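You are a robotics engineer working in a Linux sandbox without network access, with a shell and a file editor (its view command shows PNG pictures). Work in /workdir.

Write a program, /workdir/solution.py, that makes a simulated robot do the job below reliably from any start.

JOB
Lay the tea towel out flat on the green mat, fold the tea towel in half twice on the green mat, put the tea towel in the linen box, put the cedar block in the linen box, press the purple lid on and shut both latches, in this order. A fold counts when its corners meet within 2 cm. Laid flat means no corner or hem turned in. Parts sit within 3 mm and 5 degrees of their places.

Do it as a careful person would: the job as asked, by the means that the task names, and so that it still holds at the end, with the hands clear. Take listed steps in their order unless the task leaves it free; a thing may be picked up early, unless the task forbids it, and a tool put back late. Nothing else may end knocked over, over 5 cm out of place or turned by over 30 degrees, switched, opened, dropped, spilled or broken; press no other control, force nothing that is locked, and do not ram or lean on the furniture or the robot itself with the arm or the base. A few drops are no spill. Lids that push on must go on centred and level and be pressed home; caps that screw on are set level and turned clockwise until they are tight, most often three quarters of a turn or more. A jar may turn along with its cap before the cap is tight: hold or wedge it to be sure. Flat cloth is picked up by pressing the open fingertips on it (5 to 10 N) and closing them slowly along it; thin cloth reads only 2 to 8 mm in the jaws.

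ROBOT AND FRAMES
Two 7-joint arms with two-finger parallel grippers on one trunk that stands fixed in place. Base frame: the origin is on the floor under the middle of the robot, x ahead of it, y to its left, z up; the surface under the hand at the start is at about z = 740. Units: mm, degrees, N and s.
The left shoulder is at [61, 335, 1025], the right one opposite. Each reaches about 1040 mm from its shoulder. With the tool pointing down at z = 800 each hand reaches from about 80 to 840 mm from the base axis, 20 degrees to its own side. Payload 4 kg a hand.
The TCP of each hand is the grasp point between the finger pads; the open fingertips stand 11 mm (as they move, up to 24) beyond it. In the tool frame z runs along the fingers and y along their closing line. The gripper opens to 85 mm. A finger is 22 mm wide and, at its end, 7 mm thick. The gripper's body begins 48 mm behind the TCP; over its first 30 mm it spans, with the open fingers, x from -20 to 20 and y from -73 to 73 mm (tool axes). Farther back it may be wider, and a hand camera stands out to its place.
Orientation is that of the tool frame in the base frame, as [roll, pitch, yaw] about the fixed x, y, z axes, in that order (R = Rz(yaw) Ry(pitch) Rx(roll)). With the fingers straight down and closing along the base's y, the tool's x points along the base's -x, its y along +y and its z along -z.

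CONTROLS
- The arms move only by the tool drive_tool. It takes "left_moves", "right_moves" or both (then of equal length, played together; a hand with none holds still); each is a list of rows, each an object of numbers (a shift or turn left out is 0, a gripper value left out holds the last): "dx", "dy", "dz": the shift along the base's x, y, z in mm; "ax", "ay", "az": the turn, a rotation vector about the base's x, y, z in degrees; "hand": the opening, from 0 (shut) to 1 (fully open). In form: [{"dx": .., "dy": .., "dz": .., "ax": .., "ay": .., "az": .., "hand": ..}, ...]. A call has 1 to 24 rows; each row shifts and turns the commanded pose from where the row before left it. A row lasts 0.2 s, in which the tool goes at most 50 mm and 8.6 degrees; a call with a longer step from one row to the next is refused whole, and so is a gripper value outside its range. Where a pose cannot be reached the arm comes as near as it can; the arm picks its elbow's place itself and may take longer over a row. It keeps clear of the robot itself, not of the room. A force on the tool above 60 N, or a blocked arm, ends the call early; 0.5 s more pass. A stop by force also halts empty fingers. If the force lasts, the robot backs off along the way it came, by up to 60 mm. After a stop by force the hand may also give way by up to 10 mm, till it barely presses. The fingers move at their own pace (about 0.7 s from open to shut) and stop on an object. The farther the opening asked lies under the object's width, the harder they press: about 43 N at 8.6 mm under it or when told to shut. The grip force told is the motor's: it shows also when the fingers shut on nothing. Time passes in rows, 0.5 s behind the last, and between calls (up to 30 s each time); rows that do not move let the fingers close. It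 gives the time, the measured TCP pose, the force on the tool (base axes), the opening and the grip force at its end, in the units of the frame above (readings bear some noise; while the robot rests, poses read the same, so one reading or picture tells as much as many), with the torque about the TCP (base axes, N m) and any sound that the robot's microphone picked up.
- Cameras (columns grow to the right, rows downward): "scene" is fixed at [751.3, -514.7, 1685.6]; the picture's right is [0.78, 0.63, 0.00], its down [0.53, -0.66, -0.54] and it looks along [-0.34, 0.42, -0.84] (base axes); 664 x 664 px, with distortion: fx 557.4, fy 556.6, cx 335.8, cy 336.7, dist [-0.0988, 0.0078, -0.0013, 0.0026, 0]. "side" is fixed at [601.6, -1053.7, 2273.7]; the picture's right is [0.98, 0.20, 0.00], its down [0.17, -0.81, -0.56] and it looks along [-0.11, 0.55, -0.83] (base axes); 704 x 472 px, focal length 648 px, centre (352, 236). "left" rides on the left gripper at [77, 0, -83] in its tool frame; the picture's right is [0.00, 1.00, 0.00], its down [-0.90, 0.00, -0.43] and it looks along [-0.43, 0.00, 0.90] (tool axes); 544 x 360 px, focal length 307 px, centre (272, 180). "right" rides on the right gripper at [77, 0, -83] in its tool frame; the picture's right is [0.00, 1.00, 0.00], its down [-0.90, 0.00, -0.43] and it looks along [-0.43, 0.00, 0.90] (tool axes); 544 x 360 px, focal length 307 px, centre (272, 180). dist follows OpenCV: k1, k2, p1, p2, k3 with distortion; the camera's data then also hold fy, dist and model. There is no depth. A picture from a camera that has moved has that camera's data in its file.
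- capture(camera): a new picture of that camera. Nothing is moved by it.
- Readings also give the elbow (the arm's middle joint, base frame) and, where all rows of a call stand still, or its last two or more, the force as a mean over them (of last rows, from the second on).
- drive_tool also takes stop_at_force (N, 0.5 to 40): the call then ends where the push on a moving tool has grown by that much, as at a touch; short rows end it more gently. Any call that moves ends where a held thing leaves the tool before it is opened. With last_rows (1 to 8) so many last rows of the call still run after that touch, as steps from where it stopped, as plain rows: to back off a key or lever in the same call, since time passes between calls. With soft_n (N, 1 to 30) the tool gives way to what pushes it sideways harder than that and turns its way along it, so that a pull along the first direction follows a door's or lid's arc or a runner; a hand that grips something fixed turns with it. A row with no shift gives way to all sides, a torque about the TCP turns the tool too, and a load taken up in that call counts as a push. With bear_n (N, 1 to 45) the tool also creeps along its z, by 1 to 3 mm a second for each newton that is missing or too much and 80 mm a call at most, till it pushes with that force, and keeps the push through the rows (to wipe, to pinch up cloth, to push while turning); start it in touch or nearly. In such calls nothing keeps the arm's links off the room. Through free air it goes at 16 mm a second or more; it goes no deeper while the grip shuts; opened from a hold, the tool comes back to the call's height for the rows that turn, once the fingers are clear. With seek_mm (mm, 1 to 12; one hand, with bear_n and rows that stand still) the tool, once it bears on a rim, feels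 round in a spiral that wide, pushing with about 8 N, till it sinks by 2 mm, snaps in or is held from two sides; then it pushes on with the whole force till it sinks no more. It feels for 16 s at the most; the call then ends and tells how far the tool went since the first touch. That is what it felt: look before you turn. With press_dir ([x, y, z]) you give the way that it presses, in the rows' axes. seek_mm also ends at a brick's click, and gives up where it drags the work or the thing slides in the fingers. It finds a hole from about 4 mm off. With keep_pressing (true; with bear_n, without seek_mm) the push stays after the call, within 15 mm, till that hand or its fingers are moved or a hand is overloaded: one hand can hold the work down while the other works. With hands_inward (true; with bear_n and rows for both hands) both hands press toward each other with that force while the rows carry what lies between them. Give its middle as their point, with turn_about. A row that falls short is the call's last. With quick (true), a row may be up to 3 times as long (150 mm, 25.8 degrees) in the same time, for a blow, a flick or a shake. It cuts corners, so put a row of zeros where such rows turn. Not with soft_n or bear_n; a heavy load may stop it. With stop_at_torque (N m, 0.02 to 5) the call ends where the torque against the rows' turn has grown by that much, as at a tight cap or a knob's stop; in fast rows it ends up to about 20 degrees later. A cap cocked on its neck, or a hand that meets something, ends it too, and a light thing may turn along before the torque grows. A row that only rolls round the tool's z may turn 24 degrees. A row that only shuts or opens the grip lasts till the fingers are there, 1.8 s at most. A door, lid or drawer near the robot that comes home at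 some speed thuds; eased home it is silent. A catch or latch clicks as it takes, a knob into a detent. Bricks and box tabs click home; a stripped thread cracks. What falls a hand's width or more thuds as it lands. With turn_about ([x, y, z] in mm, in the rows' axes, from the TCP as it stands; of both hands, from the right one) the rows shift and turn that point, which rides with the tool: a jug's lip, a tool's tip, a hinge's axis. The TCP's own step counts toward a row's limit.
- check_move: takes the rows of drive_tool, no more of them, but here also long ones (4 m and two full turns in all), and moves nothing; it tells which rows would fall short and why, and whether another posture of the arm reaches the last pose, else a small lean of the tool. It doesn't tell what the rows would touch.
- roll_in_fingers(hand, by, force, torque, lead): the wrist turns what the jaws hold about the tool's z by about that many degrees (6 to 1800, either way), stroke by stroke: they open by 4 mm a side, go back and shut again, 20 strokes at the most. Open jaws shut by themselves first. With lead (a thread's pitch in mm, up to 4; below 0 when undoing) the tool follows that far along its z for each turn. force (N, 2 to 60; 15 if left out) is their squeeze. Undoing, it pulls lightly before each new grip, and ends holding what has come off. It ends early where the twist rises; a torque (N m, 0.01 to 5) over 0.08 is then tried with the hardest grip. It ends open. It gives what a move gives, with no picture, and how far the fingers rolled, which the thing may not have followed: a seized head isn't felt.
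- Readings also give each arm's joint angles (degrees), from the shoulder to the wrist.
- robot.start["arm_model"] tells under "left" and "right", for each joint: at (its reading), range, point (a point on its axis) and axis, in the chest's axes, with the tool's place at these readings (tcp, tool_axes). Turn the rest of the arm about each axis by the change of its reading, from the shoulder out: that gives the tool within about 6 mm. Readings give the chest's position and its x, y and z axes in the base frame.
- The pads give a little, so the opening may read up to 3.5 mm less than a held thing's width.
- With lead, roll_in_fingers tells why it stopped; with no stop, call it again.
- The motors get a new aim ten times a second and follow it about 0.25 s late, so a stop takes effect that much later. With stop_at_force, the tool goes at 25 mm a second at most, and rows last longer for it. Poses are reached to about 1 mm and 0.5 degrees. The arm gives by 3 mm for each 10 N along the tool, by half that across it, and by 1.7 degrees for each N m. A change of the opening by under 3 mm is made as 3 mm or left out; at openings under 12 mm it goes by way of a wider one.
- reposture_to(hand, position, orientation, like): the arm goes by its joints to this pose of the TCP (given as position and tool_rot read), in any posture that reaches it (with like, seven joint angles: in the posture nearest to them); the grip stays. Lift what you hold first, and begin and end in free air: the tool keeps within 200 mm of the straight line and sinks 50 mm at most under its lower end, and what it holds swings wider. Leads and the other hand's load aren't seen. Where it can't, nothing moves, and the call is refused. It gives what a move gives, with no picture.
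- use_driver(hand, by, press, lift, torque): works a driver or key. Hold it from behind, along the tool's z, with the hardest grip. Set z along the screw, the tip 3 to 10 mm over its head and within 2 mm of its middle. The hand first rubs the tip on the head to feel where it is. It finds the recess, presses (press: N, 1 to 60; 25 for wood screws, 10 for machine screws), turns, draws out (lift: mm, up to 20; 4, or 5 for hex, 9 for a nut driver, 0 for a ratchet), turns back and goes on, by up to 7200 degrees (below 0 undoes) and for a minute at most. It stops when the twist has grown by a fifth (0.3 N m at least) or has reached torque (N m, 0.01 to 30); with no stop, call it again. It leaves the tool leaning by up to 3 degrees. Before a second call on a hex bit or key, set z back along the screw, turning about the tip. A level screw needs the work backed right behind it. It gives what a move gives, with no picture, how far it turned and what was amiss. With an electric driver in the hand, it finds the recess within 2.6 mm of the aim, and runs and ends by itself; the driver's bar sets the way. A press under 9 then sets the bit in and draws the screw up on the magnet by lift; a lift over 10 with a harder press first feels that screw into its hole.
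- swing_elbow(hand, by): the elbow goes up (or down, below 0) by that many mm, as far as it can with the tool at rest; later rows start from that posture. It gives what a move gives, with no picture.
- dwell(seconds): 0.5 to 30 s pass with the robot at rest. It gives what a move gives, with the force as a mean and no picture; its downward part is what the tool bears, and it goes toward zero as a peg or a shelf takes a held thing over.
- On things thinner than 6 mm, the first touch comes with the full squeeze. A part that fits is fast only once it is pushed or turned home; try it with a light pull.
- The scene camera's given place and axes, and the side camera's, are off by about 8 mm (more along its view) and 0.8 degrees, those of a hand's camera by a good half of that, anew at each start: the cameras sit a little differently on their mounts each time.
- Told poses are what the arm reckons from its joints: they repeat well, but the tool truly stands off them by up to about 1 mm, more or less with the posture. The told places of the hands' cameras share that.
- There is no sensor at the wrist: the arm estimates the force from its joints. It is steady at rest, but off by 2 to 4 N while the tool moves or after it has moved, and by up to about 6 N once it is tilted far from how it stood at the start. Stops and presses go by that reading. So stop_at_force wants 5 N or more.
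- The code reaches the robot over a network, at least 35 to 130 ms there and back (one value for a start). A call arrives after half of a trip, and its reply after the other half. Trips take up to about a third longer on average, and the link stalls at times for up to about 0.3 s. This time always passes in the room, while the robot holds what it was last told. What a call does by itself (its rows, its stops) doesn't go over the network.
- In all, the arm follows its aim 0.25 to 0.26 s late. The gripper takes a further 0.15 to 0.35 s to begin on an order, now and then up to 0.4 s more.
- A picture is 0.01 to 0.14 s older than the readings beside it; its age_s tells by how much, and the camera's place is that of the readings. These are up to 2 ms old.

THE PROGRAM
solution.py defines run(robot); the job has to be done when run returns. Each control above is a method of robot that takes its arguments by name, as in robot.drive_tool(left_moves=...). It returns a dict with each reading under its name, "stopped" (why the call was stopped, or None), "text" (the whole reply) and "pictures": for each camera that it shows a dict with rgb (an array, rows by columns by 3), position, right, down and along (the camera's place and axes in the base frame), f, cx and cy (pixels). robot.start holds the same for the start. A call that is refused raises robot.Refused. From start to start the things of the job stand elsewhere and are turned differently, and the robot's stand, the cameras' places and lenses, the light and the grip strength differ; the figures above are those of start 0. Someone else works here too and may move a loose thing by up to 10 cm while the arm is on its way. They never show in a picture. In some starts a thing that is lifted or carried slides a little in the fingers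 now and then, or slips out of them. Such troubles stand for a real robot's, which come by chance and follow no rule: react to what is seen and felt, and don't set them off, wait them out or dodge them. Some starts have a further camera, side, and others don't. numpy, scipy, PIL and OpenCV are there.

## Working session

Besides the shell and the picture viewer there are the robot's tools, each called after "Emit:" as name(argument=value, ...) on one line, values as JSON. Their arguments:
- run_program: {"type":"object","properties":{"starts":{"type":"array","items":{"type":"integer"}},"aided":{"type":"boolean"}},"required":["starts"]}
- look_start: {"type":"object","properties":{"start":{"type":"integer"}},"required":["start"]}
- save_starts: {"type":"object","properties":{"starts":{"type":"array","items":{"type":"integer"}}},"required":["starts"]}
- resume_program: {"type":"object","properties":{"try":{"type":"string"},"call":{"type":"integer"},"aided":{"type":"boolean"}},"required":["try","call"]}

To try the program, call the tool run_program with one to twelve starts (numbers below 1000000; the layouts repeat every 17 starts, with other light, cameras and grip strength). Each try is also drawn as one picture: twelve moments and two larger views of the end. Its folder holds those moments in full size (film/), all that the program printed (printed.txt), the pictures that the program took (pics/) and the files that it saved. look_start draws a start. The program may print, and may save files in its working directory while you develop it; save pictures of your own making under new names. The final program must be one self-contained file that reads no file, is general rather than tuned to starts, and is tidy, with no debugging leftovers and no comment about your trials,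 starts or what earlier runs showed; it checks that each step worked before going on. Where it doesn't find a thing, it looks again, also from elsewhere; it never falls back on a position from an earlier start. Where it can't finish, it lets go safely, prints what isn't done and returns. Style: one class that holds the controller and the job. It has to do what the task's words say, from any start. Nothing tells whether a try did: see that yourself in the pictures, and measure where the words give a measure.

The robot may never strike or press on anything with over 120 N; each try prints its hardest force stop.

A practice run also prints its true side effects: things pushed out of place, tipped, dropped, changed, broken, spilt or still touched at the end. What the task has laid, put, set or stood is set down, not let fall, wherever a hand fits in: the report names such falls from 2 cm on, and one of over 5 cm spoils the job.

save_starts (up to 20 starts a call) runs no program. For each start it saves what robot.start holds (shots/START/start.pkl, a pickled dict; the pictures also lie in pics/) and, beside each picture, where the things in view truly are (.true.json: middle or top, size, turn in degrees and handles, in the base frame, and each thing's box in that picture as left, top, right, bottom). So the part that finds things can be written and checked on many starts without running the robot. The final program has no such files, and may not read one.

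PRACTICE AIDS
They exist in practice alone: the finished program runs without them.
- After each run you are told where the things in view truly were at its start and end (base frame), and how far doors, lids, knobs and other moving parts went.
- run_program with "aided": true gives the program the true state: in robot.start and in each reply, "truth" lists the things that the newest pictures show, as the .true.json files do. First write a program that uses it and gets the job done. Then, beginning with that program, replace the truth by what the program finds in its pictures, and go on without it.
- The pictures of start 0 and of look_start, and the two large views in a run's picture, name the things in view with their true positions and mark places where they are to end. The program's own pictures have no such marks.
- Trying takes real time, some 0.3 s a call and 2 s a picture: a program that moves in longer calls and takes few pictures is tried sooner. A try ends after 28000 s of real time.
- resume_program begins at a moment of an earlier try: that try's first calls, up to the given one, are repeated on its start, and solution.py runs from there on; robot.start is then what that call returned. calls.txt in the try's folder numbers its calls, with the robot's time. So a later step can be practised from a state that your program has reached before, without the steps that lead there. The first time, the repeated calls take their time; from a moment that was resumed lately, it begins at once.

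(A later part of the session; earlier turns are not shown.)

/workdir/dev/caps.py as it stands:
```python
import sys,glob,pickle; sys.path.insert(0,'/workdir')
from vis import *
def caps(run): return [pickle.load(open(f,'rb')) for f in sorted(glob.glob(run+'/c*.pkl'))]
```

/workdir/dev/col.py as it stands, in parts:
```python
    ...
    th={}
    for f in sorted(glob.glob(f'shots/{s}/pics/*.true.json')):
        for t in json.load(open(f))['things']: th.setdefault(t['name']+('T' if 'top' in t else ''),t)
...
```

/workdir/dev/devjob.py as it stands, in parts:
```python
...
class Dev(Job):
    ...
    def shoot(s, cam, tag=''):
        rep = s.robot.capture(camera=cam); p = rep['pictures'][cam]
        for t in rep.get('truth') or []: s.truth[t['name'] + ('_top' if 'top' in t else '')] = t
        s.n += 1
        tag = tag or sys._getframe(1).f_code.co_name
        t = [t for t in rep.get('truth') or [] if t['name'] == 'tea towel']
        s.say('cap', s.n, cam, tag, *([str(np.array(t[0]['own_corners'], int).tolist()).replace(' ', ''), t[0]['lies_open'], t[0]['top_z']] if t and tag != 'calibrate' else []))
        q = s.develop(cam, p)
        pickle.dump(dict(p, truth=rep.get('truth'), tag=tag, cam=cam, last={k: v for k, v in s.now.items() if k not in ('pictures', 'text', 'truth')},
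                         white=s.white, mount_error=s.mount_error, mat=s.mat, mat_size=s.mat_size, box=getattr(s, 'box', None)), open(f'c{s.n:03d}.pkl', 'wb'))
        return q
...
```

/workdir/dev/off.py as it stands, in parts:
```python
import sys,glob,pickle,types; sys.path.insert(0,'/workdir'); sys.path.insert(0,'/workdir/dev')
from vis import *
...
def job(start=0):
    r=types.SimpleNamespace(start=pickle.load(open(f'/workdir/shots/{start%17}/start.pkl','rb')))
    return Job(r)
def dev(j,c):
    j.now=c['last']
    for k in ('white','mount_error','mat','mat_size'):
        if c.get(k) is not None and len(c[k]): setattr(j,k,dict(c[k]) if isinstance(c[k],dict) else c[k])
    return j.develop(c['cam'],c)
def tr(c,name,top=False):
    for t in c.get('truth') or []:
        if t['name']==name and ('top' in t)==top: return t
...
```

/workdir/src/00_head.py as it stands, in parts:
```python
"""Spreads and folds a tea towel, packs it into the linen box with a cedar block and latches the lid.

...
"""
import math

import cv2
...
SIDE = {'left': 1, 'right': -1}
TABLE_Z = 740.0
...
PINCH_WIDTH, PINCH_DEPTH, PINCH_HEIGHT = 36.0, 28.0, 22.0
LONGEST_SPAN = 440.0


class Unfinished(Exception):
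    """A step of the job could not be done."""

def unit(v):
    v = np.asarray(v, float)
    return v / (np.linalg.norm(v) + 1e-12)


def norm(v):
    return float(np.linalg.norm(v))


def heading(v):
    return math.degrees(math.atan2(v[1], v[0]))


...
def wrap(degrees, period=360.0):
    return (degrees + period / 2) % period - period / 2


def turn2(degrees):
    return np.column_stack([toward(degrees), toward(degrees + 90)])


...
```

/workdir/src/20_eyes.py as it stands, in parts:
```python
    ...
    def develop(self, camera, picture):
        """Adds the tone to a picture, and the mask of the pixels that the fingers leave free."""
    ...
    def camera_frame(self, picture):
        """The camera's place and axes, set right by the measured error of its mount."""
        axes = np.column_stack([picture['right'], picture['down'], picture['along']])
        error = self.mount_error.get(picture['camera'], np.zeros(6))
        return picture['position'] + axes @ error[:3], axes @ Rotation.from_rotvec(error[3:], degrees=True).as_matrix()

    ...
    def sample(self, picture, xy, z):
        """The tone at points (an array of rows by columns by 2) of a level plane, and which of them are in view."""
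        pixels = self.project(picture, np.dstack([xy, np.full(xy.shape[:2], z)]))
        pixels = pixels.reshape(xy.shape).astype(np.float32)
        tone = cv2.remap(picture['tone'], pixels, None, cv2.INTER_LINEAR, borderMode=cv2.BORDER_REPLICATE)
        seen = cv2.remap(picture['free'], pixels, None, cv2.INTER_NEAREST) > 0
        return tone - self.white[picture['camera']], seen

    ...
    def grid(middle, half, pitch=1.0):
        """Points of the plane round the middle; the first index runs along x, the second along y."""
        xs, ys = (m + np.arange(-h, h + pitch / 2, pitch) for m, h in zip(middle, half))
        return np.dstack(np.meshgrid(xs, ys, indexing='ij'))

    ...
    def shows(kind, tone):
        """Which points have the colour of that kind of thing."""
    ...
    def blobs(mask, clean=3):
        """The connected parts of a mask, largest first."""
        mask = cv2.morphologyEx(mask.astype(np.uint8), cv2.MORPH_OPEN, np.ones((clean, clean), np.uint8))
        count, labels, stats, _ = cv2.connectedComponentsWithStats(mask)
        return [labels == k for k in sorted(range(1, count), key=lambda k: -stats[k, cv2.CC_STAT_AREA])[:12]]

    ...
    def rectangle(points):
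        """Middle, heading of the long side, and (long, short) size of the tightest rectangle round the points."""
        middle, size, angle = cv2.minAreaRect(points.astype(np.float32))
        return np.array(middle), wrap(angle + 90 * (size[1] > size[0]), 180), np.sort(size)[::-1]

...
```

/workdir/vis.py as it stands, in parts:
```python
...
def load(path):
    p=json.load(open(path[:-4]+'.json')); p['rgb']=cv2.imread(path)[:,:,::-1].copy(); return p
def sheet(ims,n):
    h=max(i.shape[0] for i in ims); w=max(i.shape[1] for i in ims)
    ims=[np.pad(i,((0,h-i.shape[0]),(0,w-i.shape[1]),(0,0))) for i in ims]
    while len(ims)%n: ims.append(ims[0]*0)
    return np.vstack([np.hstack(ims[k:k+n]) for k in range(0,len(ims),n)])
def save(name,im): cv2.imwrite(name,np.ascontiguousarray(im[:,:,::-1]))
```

View /workdir/v/a.png

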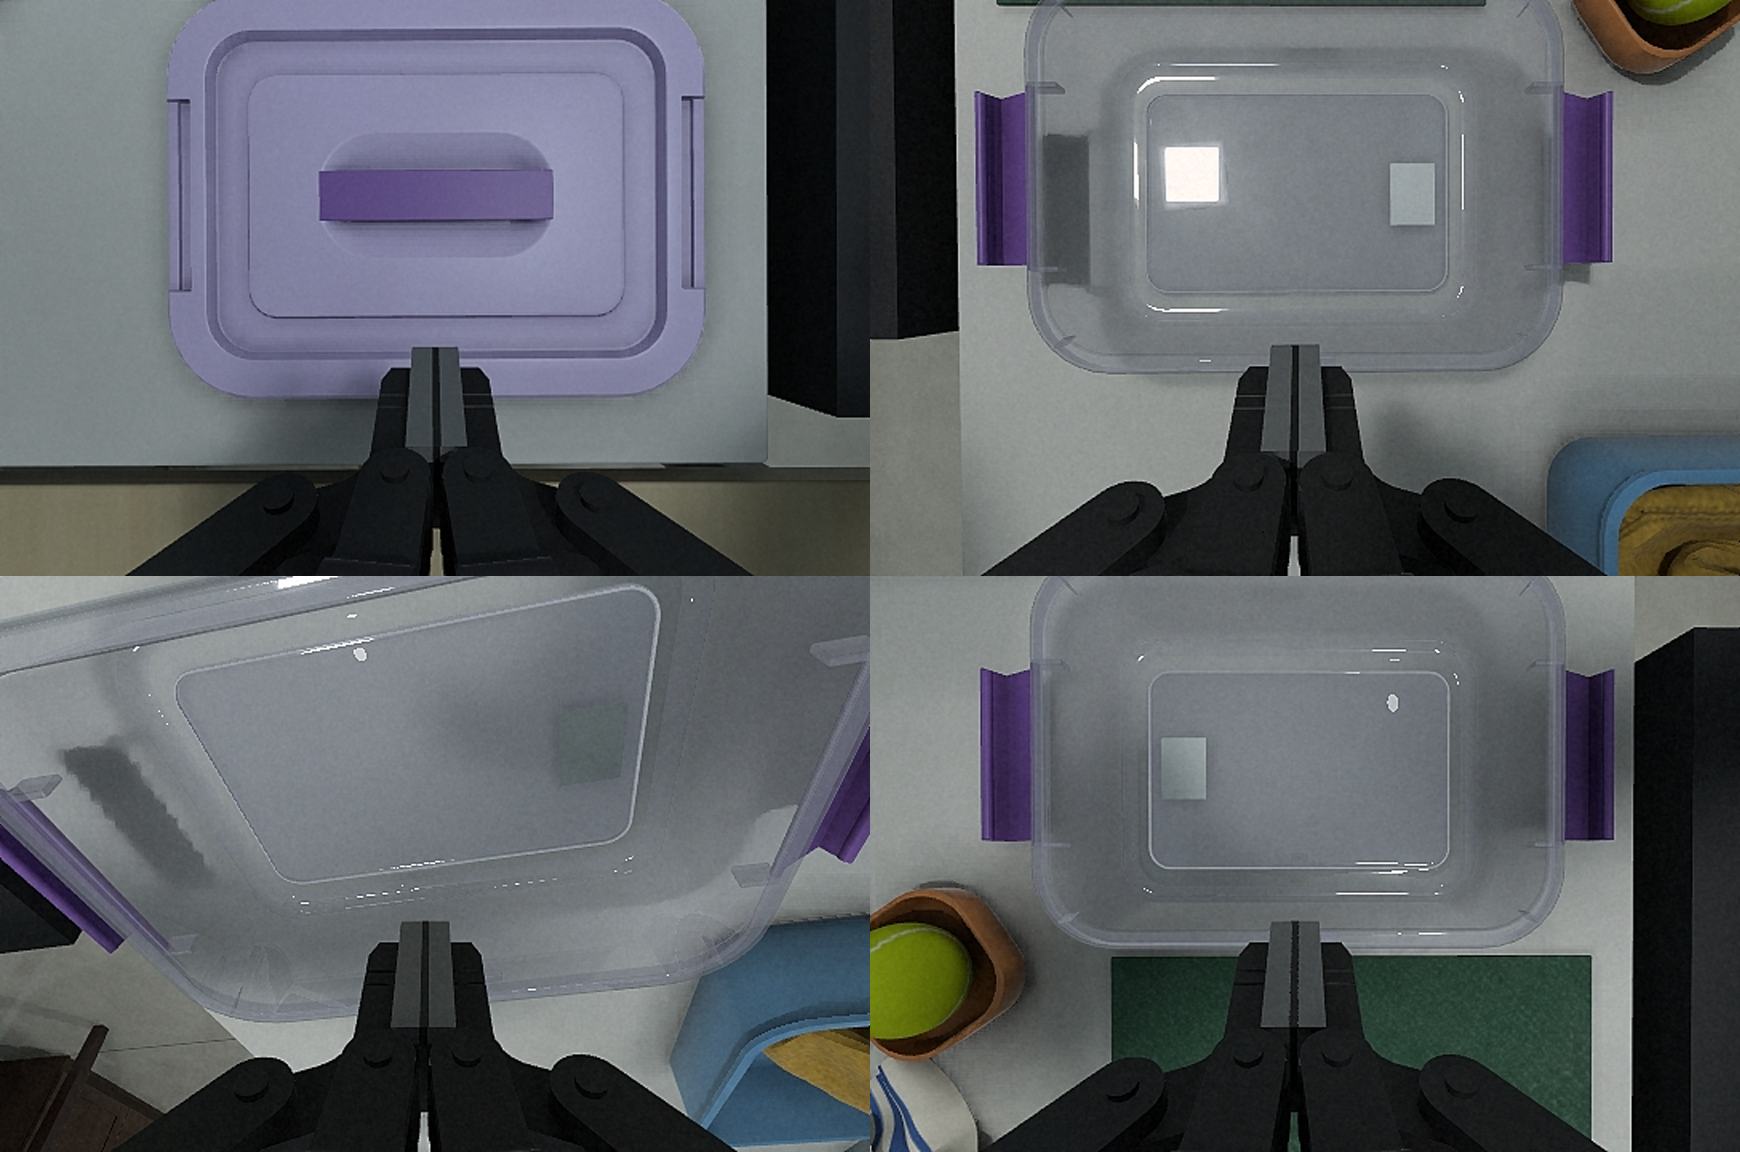

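View /workdir/start0/pics/000_scene.png

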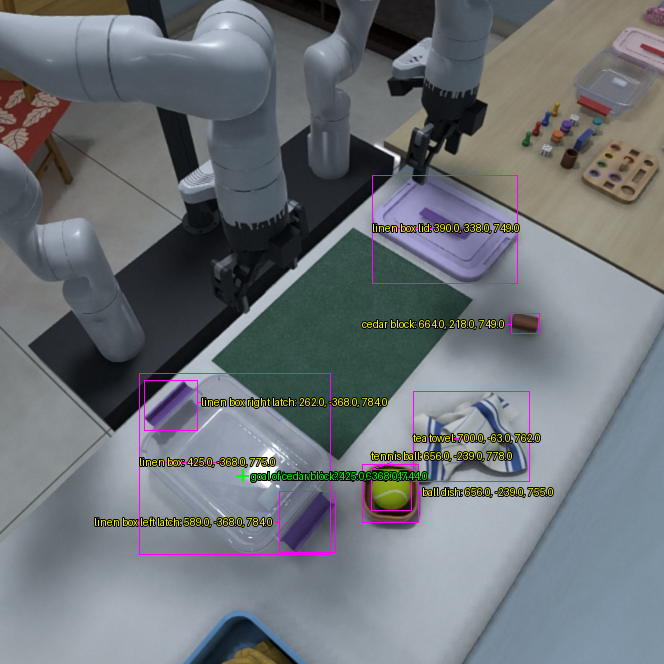

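```bash
cd /workdir && python3 - <<'E'
import sys; sys.path.insert(0,'dev')
from off import *
for s in (17,18,23,28):
    cs=caps(f'runs/032_start{s}'); j=job(s)
    for i in (12,14,16):
        p=dev(j,cs[i]); L=tr(cs[i],'linen box lid')
        out=[]
        for z in (750,759,768):
            xy=j.grid(L['centre'][:2],(90,50),0.5); tone,seen=j.sample(p,xy,z)
            b=j.blobs(j.shows('purple',tone)&seen)[0]; m,a,sz=j.rectangle(xy[b]); out.append((z,np.round(m-L['centre'][:2],1).tolist(),np.round(sz,1).tolist()))
        print(s,i,out)
    for i in (15,19):
        p=dev(j,cs[i]); B=tr(cs[i],'linen box')
        xy=j.grid(B['centre'][:2],(200,80),0.5); tone,seen=j.sample(p,xy,785)
        out=[]
        for b in j.blobs(j.shows('purple',tone)&seen)[:2]:
            q=xy[b]-B['centre'][:2]; out.append(np.round([q[:,0].min(),q[:,0].max(),q[:,1].min(),q[:,1].max()],1).tolist())
        print(s,i,sorted(out), np.round(j.camera_frame(p)[0]-B['centre']))
cs=caps('runs/032_start17'); c2=caps('runs/032_start18')
ims=[cv2.resize(np.clip(c['rgb']*1.5,0,255).astype(np.uint8),None,fx=1.6,fy=1.6,interpolation=cv2.INTER_CUBIC) for c in (cs[16],c2[16])]
save('v/a.png',sheet(ims,2))
E
```

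```text
17 12 [(750, [1.0, -0.5], [127.0, 27.0]), (759, [-0.8, -0.5], [123.5, 26.0]), (768, [-2.3, -0.3], [119.5, 25.5])]
17 14 [(750, [24.7, -0.8], [76.5, 27.5]), (759, [24.0, 1.2], [74.0, 26.5]), (768, [23.0, 2.7], [71.0, 25.5])]
17 16 [(750, [-2.5, 3.0], [131.0, 30.0]), (759, [-1.0, -5.2], [121.0, 27.5]), (768, [0.8, -13.3], [111.5, 25.5])]
17 15 [[-181.0, -153.5, -47.0, 49.0], [153.0, 180.5, -47.5, 49.0]] [  2. -58. 291.]
17 19 [[-180.5, -153.5, -49.0, 47.5], [154.0, 181.5, -49.0, 47.5]] [ -0.  59. 293.]
18 12 [(750, [2.5, 0.2], [126.0, 26.5]), (759, [0.8, 0.5], [122.5, 26.0]), (768, [-1.0, 0.5], [119.0, 25.0])]
18 14 [(750, [25.9, 0.4], [75.6, 27.4]), (759, [25.0, 2.0], [73.0, 26.0]), (768, [24.2, 3.8], [70.5, 25.5])]
18 16 [(750, [-1.5, 2.8], [131.0, 29.5]), (759, [0.2, -5.2], [120.5, 27.5]), (768, [1.8, -13.0], [110.5, 25.0])]
18 15 [[-180.0, -153.0, -45.5, 49.5], [154.0, 182.5, -47.0, 50.0]] [ -2. -57. 296.]
18 19 [[-179.5, -153.0, -47.0, 48.0], [154.0, 181.5, -48.5, 47.0]] [  1.  59. 296.]
23 12 [(750, [2.5, 0.5], [127.0, 27.0]), (759, [0.8, 0.5], [123.5, 26.0]), (768, [-1.0, 0.2], [120.0, 25.5])]
23 14 [(750, [28.7, -0.0], [70.5, 28.0]), (759, [28.0, 1.7], [68.0, 26.5]), (768, [26.8, 3.7], [65.5, 25.5])]
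23 16 [(750, [-1.3, 2.4], [130.6, 29.9]), (759, [-0.0, -5.3], [120.0, 27.5]), (768, [1.2, -13.0], [110.5, 25.0])]
23 15 [[-180.5, -152.5, -46.0, 49.0], [153.0, 181.0, -48.0, 49.5]] [ -7. -59. 295.]
23 19 [[-181.0, -153.5, -47.5, 48.5], [152.5, 180.0, -48.5, 47.0]] [  5.  61. 294.]
28 12 [(750, [1.2, -0.0], [126.5, 27.0]), (759, [-0.5, -0.0], [123.0, 26.0]), (768, [-2.2, 0.0], [119.5, 25.0])]
28 14 [(750, [25.2, -0.2], [72.5, 27.5]), (759, [24.2, 1.8], [70.5, 26.5]), (768, [23.2, 3.5], [67.5, 25.0])]
28 16 [(750, [-3.8, 3.0], [129.5, 32.0]), (759, [-2.3, -4.6], [119.7, 29.1]), (768, [-1.0, -12.4], [110.1, 26.6])]
28 15 [[-181.0, -154.0, -47.0, 48.0], [151.0, 178.0, -48.0, 47.5]] [ -2. -63. 296.]
28 19 [[-181.0, -153.0, -49.0, 46.5], [152.0, 179.0, -50.0, 45.5]] [ -2.  62. 297.]
```

View /workdir/v/a.png

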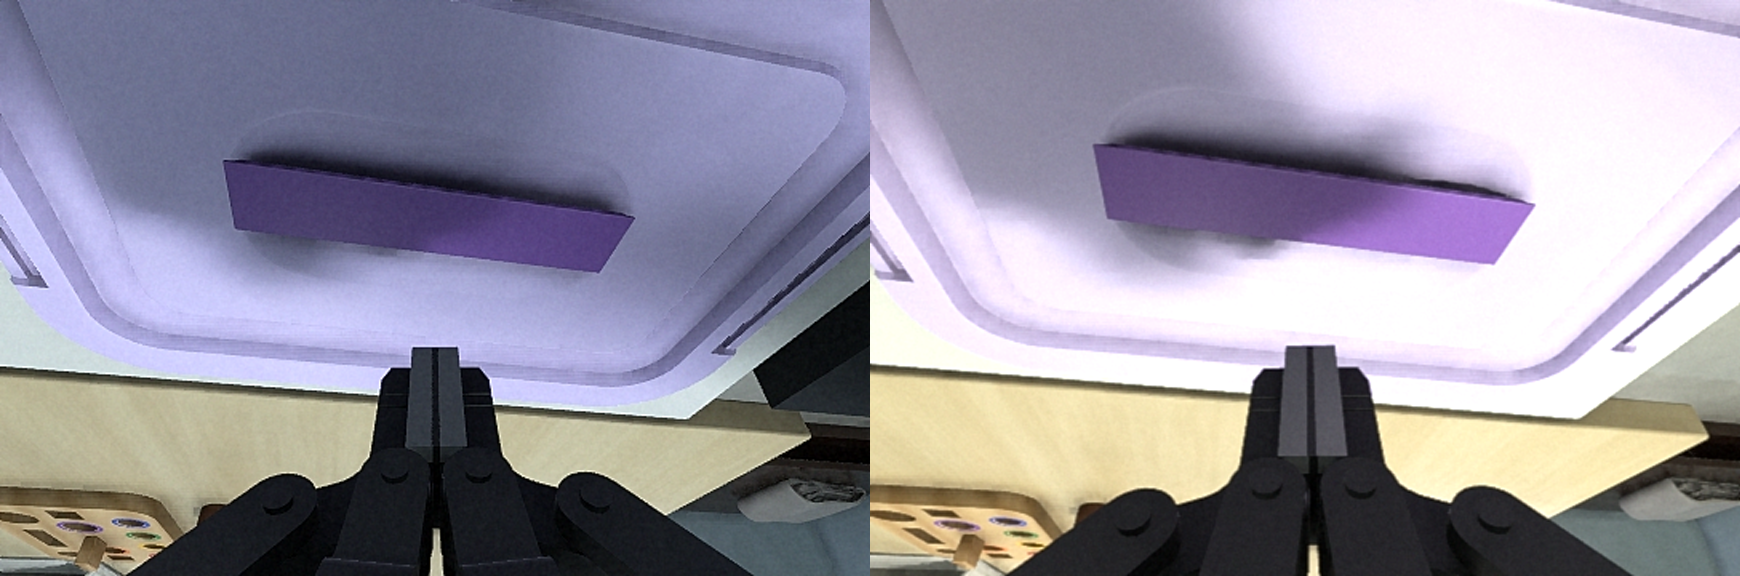

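```bash
cd /workdir
cat > src/60_things.py <<'E'
    # ---------------------------------------------------------------- seeing the box, the lid and the block

    def patches(self, picture, kind, z, near=None, half=230):
        """The patches of a colour on a level plane, round a place or all over the table, largest first.
        Each has its points, its area, its rectangle, and the tones that lie round it."""
        pitch = 2.0 if near is None else 0.5 if half < 120 else 1.0
        xy = self.grid((580, 0), (440, 720), pitch) if near is None else self.grid(near[:2], (half, half), pitch)
        tone, seen = self.sample(picture, xy, z)
        found = []
        for blob in self.blobs(self.shows(kind, tone) & seen, 3 if near is None else 5):
            gap = cv2.distanceTransform((~blob).astype(np.uint8), cv2.DIST_L2, 3) * pitch
            middle, angle, size = self.rectangle(xy[blob])
            found.append(dict(points=xy[blob], area=blob.sum() * pitch ** 2, middle=middle, angle=angle, size=size,
                              around=tone[(gap > 5) & (gap < 18) & seen], whole=seen[gap < 3].all()))
        return [patch for patch in found if len(patch['around'])]

    def see_block(self, picture, near=None, half=230, z=TABLE_Z):
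        """The block's x, y and heading, or None."""
        for patch in self.patches(picture, 'cedar', z + BLOCK_SIZE[2] * 0.6, near, half):
            warm = np.mean(patch['around'][:, 0] > 0.3)
            if patch['whole'] and 36 < patch['size'][0] < 76 and 800 < patch['area'] < 3300 and warm < 0.06:
                return np.r_[patch['middle'], patch['angle']]
        return None

    def see_lid(self, picture, near=None, half=230, z=TABLE_Z):
        """The lid's x, y and heading, from its outline, or None."""
        for patch in self.patches(picture, 'lid', z + 15, near, half):
            if np.all(np.abs(patch['size'] - LID_SIZE) < 45) and patch['area'] > 35000:
                return np.r_[patch['middle'], patch['angle']]
        return None

    def see_handle(self, picture, near, z):
        """The points of the lid's handle: the darker purple strap near a place."""
        xy = self.grid(near[:2], (90, 90), 0.5)
        tone, seen = self.sample(picture, xy, z)
        lid = self.shows('lid', tone) & seen
        if lid.sum() < 20000:
            return None
        green = cv2.GaussianBlur(tone[..., 1], (0, 0), 1)
        pale, deep = np.percentile(green[lid], [65, 6])
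        for blob in self.blobs(lid & (green < pale + 0.42 * min(deep - pale, -0.15)), 7)[:1]:
            middle, angle, size = self.rectangle(xy[blob])
            if abs(size[1] - HANDLE_SIZE[1]) < 9 and size[0] > 35:
                return xy[blob]
        return None

    def see_box(self, picture, near=None, half=230):
        """The box's x, y and heading, from its two open latches, or None."""
        latches = [patch for patch in self.patches(picture, 'purple', LATCH_Z, near, half)
                   if 65 < patch['size'][0] < 118 and patch['size'][1] < 55]
        for one, other in itertools.combinations(latches, 2):
            line = one['middle'] - other['middle']
            across = all(abs(wrap(latch['angle'] - heading(line), 180)) > 65 for latch in (one, other))
            if not across or abs(norm(line) - 2 * LATCH_REACH + 28) > 30:
                continue
            ends = []
            for latch, way in ((one, unit(line)), (other, -unit(line))):
                out, aside = (latch['points'] @ turn2(heading(way))).T
                edge = np.percentile(out, 98)
                ends.append(turn2(heading(way)) @ [edge, np.percentile(aside[out > edge - 14], [3, 97]).mean()])
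            return np.r_[np.mean(ends, 0), wrap(heading(ends[0] - ends[1]), 180)]
        return None
E
python3 - <<'E'
import re
s=open('/workdir/src/00_head.py').read()
s=s.replace("import math\n","import itertools\nimport math\n")
s=s.replace("LONGEST_SPAN = 440.0\n","LONGEST_SPAN = 440.0\nBLOCK_SIZE = (50.0, 30.0, 18.0)\nLID_SIZE, HANDLE_SIZE, HANDLE_HEIGHT = (290.0, 220.0), (124.0, 26.0), 13.5\nRIM_Z, LATCH_Z, LATCH_REACH = TABLE_Z + 70, TABLE_Z + 45, 181.0\n")
open('/workdir/src/00_head.py','w').write(s)
E
cat > dev/t_things.py <<'E'
import sys,json,time; sys.path.insert(0,'/workdir/dev')
from off import *
f=lambda r,t:None if r is None else np.round([*(r[:2]-t['centre'][:2]),wrap(r[2]-t['yaw'],180)],1).tolist()
for s in range(17):
    j=job(s); T={}
    for fn in glob.glob(f'shots/{s}/pics/*.true.json'):
        d=json.load(open(fn)); d=d if isinstance(d,list) else d.get('things',d)
        for t in d:
            if 'centre' in t: T[t['name']]=t
    for cam,p in j.robot.start['pictures'].items():
        if cam in SIDE: continue
        p=j.develop(cam,p); t0=time.time()
        print(s,cam,'block',f(j.see_block(p),T['cedar block']),'lid',f(j.see_lid(p),T['linen box lid']),'box',f(j.see_box(p),T['linen box']),round(time.time()-t0,1))
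for s in (17,18,20,22,23,28,30):
    cs=caps(f'runs/032_start{s}'); j=job(s); o=[]
    L=tr(cs[12],'linen box lid'); B=tr(cs[15],'linen box'); K=tr(cs[18],'cedar block')
    for i in (12,14):
        p=dev(j,cs[i]); o+=['lid',f(j.see_lid(p,L['centre']),L)]
        h=j.see_handle(p,L['centre'],753.5); m,a,sz=j.rectangle(h); o+=[f(np.r_[m,a],L),np.round(sz).tolist()]
    for i in (15,19): o+=['box',f(j.see_box(dev(j,cs[i]),B['centre']),B)]
    o+=['blk',f(j.see_block(dev(j,cs[18]),K['centre'],110),K)]
    print(s,*[str(x).replace(' ','') for x in o])
E
python3 dev/t_things.py
```

```text
0 scene block [-7.7, 5.0, -0.0] lid [-12.0, 9.3, -1.0] box [-14.9, 3.0, -0.7] 0.2
0 side block [-7.8, -7.4, 2.6] lid None box [-4.0, -6.4, 0.2] 0.1
1 scene block [17.8, 30.1, 3.0] lid [14.0, 30.0, 0.0] box [9.0, 14.5, -0.8] 0.1
1 side block [0.7, -1.6, 0.3] lid [-1.0, -4.0, 0.0] box [-3.0, -4.5, -0.5] 0.1
2 scene block [12.4, -5.2, -0.6] lid [18.0, -11.0, 0.0] box [9.8, 2.4, -0.5] 0.1
2 side block [4.9, -7.0, 87.9] lid [3.0, -11.0, 0.0] box [4.0, -9.5, 0.1] 0.1
3 scene block [16.0, 4.0, -1.4] lid [18.0, -4.8, 1.0] box [11.0, -0.1, 0.0] 0.1
3 side block [-5.8, 4.7, 1.1] lid [-7.0, 3.0, 0.0] box [-2.9, 2.0, 0.3] 0.1
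4 scene block [14.3, 8.8, -0.5] lid [9.0, 11.0, 0.0] box [8.0, 0.5, -0.2] 0.1
4 side block [3.2, 2.2, -1.7] lid [1.0, -2.0, 0.0] box [1.0, -0.4, -0.1] 0.1
5 scene block [-11.1, -19.3, -1.1] lid [-8.0, -23.0, 0.0] box [-12.0, -8.6, -0.5] 0.1
5 side block [13.5, 10.5, 1.4] lid [16.0, 11.0, 0.0] box [15.7, 22.5, -0.2] 0.1
6 scene block [2.0, 11.0, 3.0] lid [-2.0, 9.0, 0.0] box [0.9, 12.5, 1.5] 0.1
6 side block [-8.8, -10.0, -2.7] lid [-9.0, -10.0, 0.0] box [-6.0, -6.5, -0.2] 0.1
7 scene block [-12.7, 1.9, -1.5] lid [-13.0, 1.0, 0.0] box [-16.1, -6.9, 1.0] 0.1
7 side block [9.1, -4.4, -1.5] lid [12.7, -6.0, -0.6] box [5.0, 2.0, -0.3] 0.2
8 scene block [-14.3, 32.8, 0.4] lid [-9.0, 30.0, 0.0] box [-8.0, 55.0, 0.7] 0.1
8 side block [13.4, -16.4, -2.2] lid [22.5, -16.5, -0.7] box [7.0, -2.6, -0.8] 0.2
9 scene block [-1.5, -31.5, -1.0] lid [4.8, -28.6, -1.4] box [-3.0, -10.0, -1.1] 0.1
9 side block [4.5, 21.5, -1.0] lid [3.0, 18.0, 0.0] box [4.2, 7.0, -0.0] 0.1
10 scene block [9.6, 13.9, 0.3] lid None box [-1.4, 8.0, -1.0] 0.1
10 side block [4.2, 6.2, 0.3] lid [4.0, 8.0, 0.0] box [10.0, 0.3, -1.6] 0.1
11 scene block [-0.7, -17.3, -1.2] lid [2.0, -21.0, 0.0] box [0.0, -12.8, -0.1] 0.1
11 side block [-0.2, -4.5, 0.2] lid [0.0, -6.0, 0.0] box [-3.0, -6.0, -0.3] 0.1
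12 scene block [-15.0, 4.1, 0.8] lid [-13.0, 5.0, 0.0] box [-12.0, 14.7, 0.8] 0.1
12 side block [4.0, -1.0, -3.0] lid [5.0, 3.0, 0.0] box None 0.1
13 scene block [-16.8, -2.2, -0.3] lid [-15.0, -1.0, 0.0] box [-19.0, 2.7, 0.6] 0.1
13 side block [1.8, 7.2, -0.3] lid [2.0, -1.0, 0.0] box [2.0, 4.5, -0.2] 0.1
14 scene block [6.0, -9.0, 5.0] lid [3.9, -8.7, 0.7] box [9.0, -21.5, 1.1] 0.1
14 side block [13.0, -21.0, 5.0] lid [14.4, -24.5, -0.6] box [5.0, -12.5, -0.5] 0.1
15 scene block [4.6, -4.0, 0.2] lid [7.0, -6.0, 0.0] box [-0.0, -1.0, -0.3] 0.1
15 side block [-13.6, -2.4, 0.2] lid [-11.0, -3.0, 0.0] box [-15.0, 0.5, 0.8] 0.1
16 scene block [24.0, -6.0, -5.0] lid [33.0, -3.0, 0.0] box [25.0, -9.1, -0.0] 0.1
16 side block [2.0, 8.0, -5.0] lid None box [0.0, 6.5, 0.2] 0.1
17 lid [1.5,0.0,0.0] [0.2,-0.5,0.0] [126.0,28.0] lid [-1.0,1.5,0.0] [-0.5,-0.3,0.0] [127.0,29.0] box [0.0,0.5,0.0] box [0.5,0.0,-0.1] blk [0.2,-1.0,-0.3]
18 lid [-3.0,1.0,0.0] [1.7,0.5,0.0] [126.0,28.0] lid [0.5,6.0,0.0] [0.8,0.8,0.0] [126.0,30.0] box [1.0,1.3,-0.1] box [1.0,0.7,-0.2] blk [2.4,-0.6,-0.3]
20 lid [3.5,0.0,0.0] [-0.8,0.2,0.0] [126.0,28.0] lid [-1.0,-0.5,0.0] [-0.5,0.2,0.0] [125.0,28.0] box [0.0,0.8,0.1] box [0.0,0.0,0.0] blk [-0.4,-0.7,0.4]
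22 lid [1.5,1.0,0.0] [0.8,0.8,0.0] [126.0,28.0] lid [1.0,0.5,0.0] [1.3,0.1,-0.3] [126.0,29.0] box [-0.5,-1.7,-0.1] box [0.5,-1.0,-0.0] blk [0.7,-1.0,0.5]
23 lid [-3.0,0.5,0.0] [1.8,0.5,0.0] [126.0,28.0] lid [1.0,7.5,0.0] [0.8,0.5,0.0] [126.0,29.0] box [0.0,0.3,-0.2] box [-0.5,0.5,-0.2] blk [2.4,-1.9,-0.4]
28 lid [-0.8,0.0,-0.4] [0.5,0.0,0.0] [126.0,28.0] lid [-1.3,2.5,-0.3] [-1.2,0.5,0.0] [126.0,29.0] box [-1.5,-0.5,-0.2] box [-0.5,-1.1,-0.2] blk [0.3,0.1,-0.6]
30 lid [0.5,0.0,0.0] [-0.8,-0.5,0.0] [126.0,28.0] lid [-1.5,0.0,0.0] [-1.3,0.1,0.3] [126.0,29.0] box [1.5,-0.7,0.2] box [1.0,-0.5,0.2] blk [-1.7,-0.3,0.2]
```

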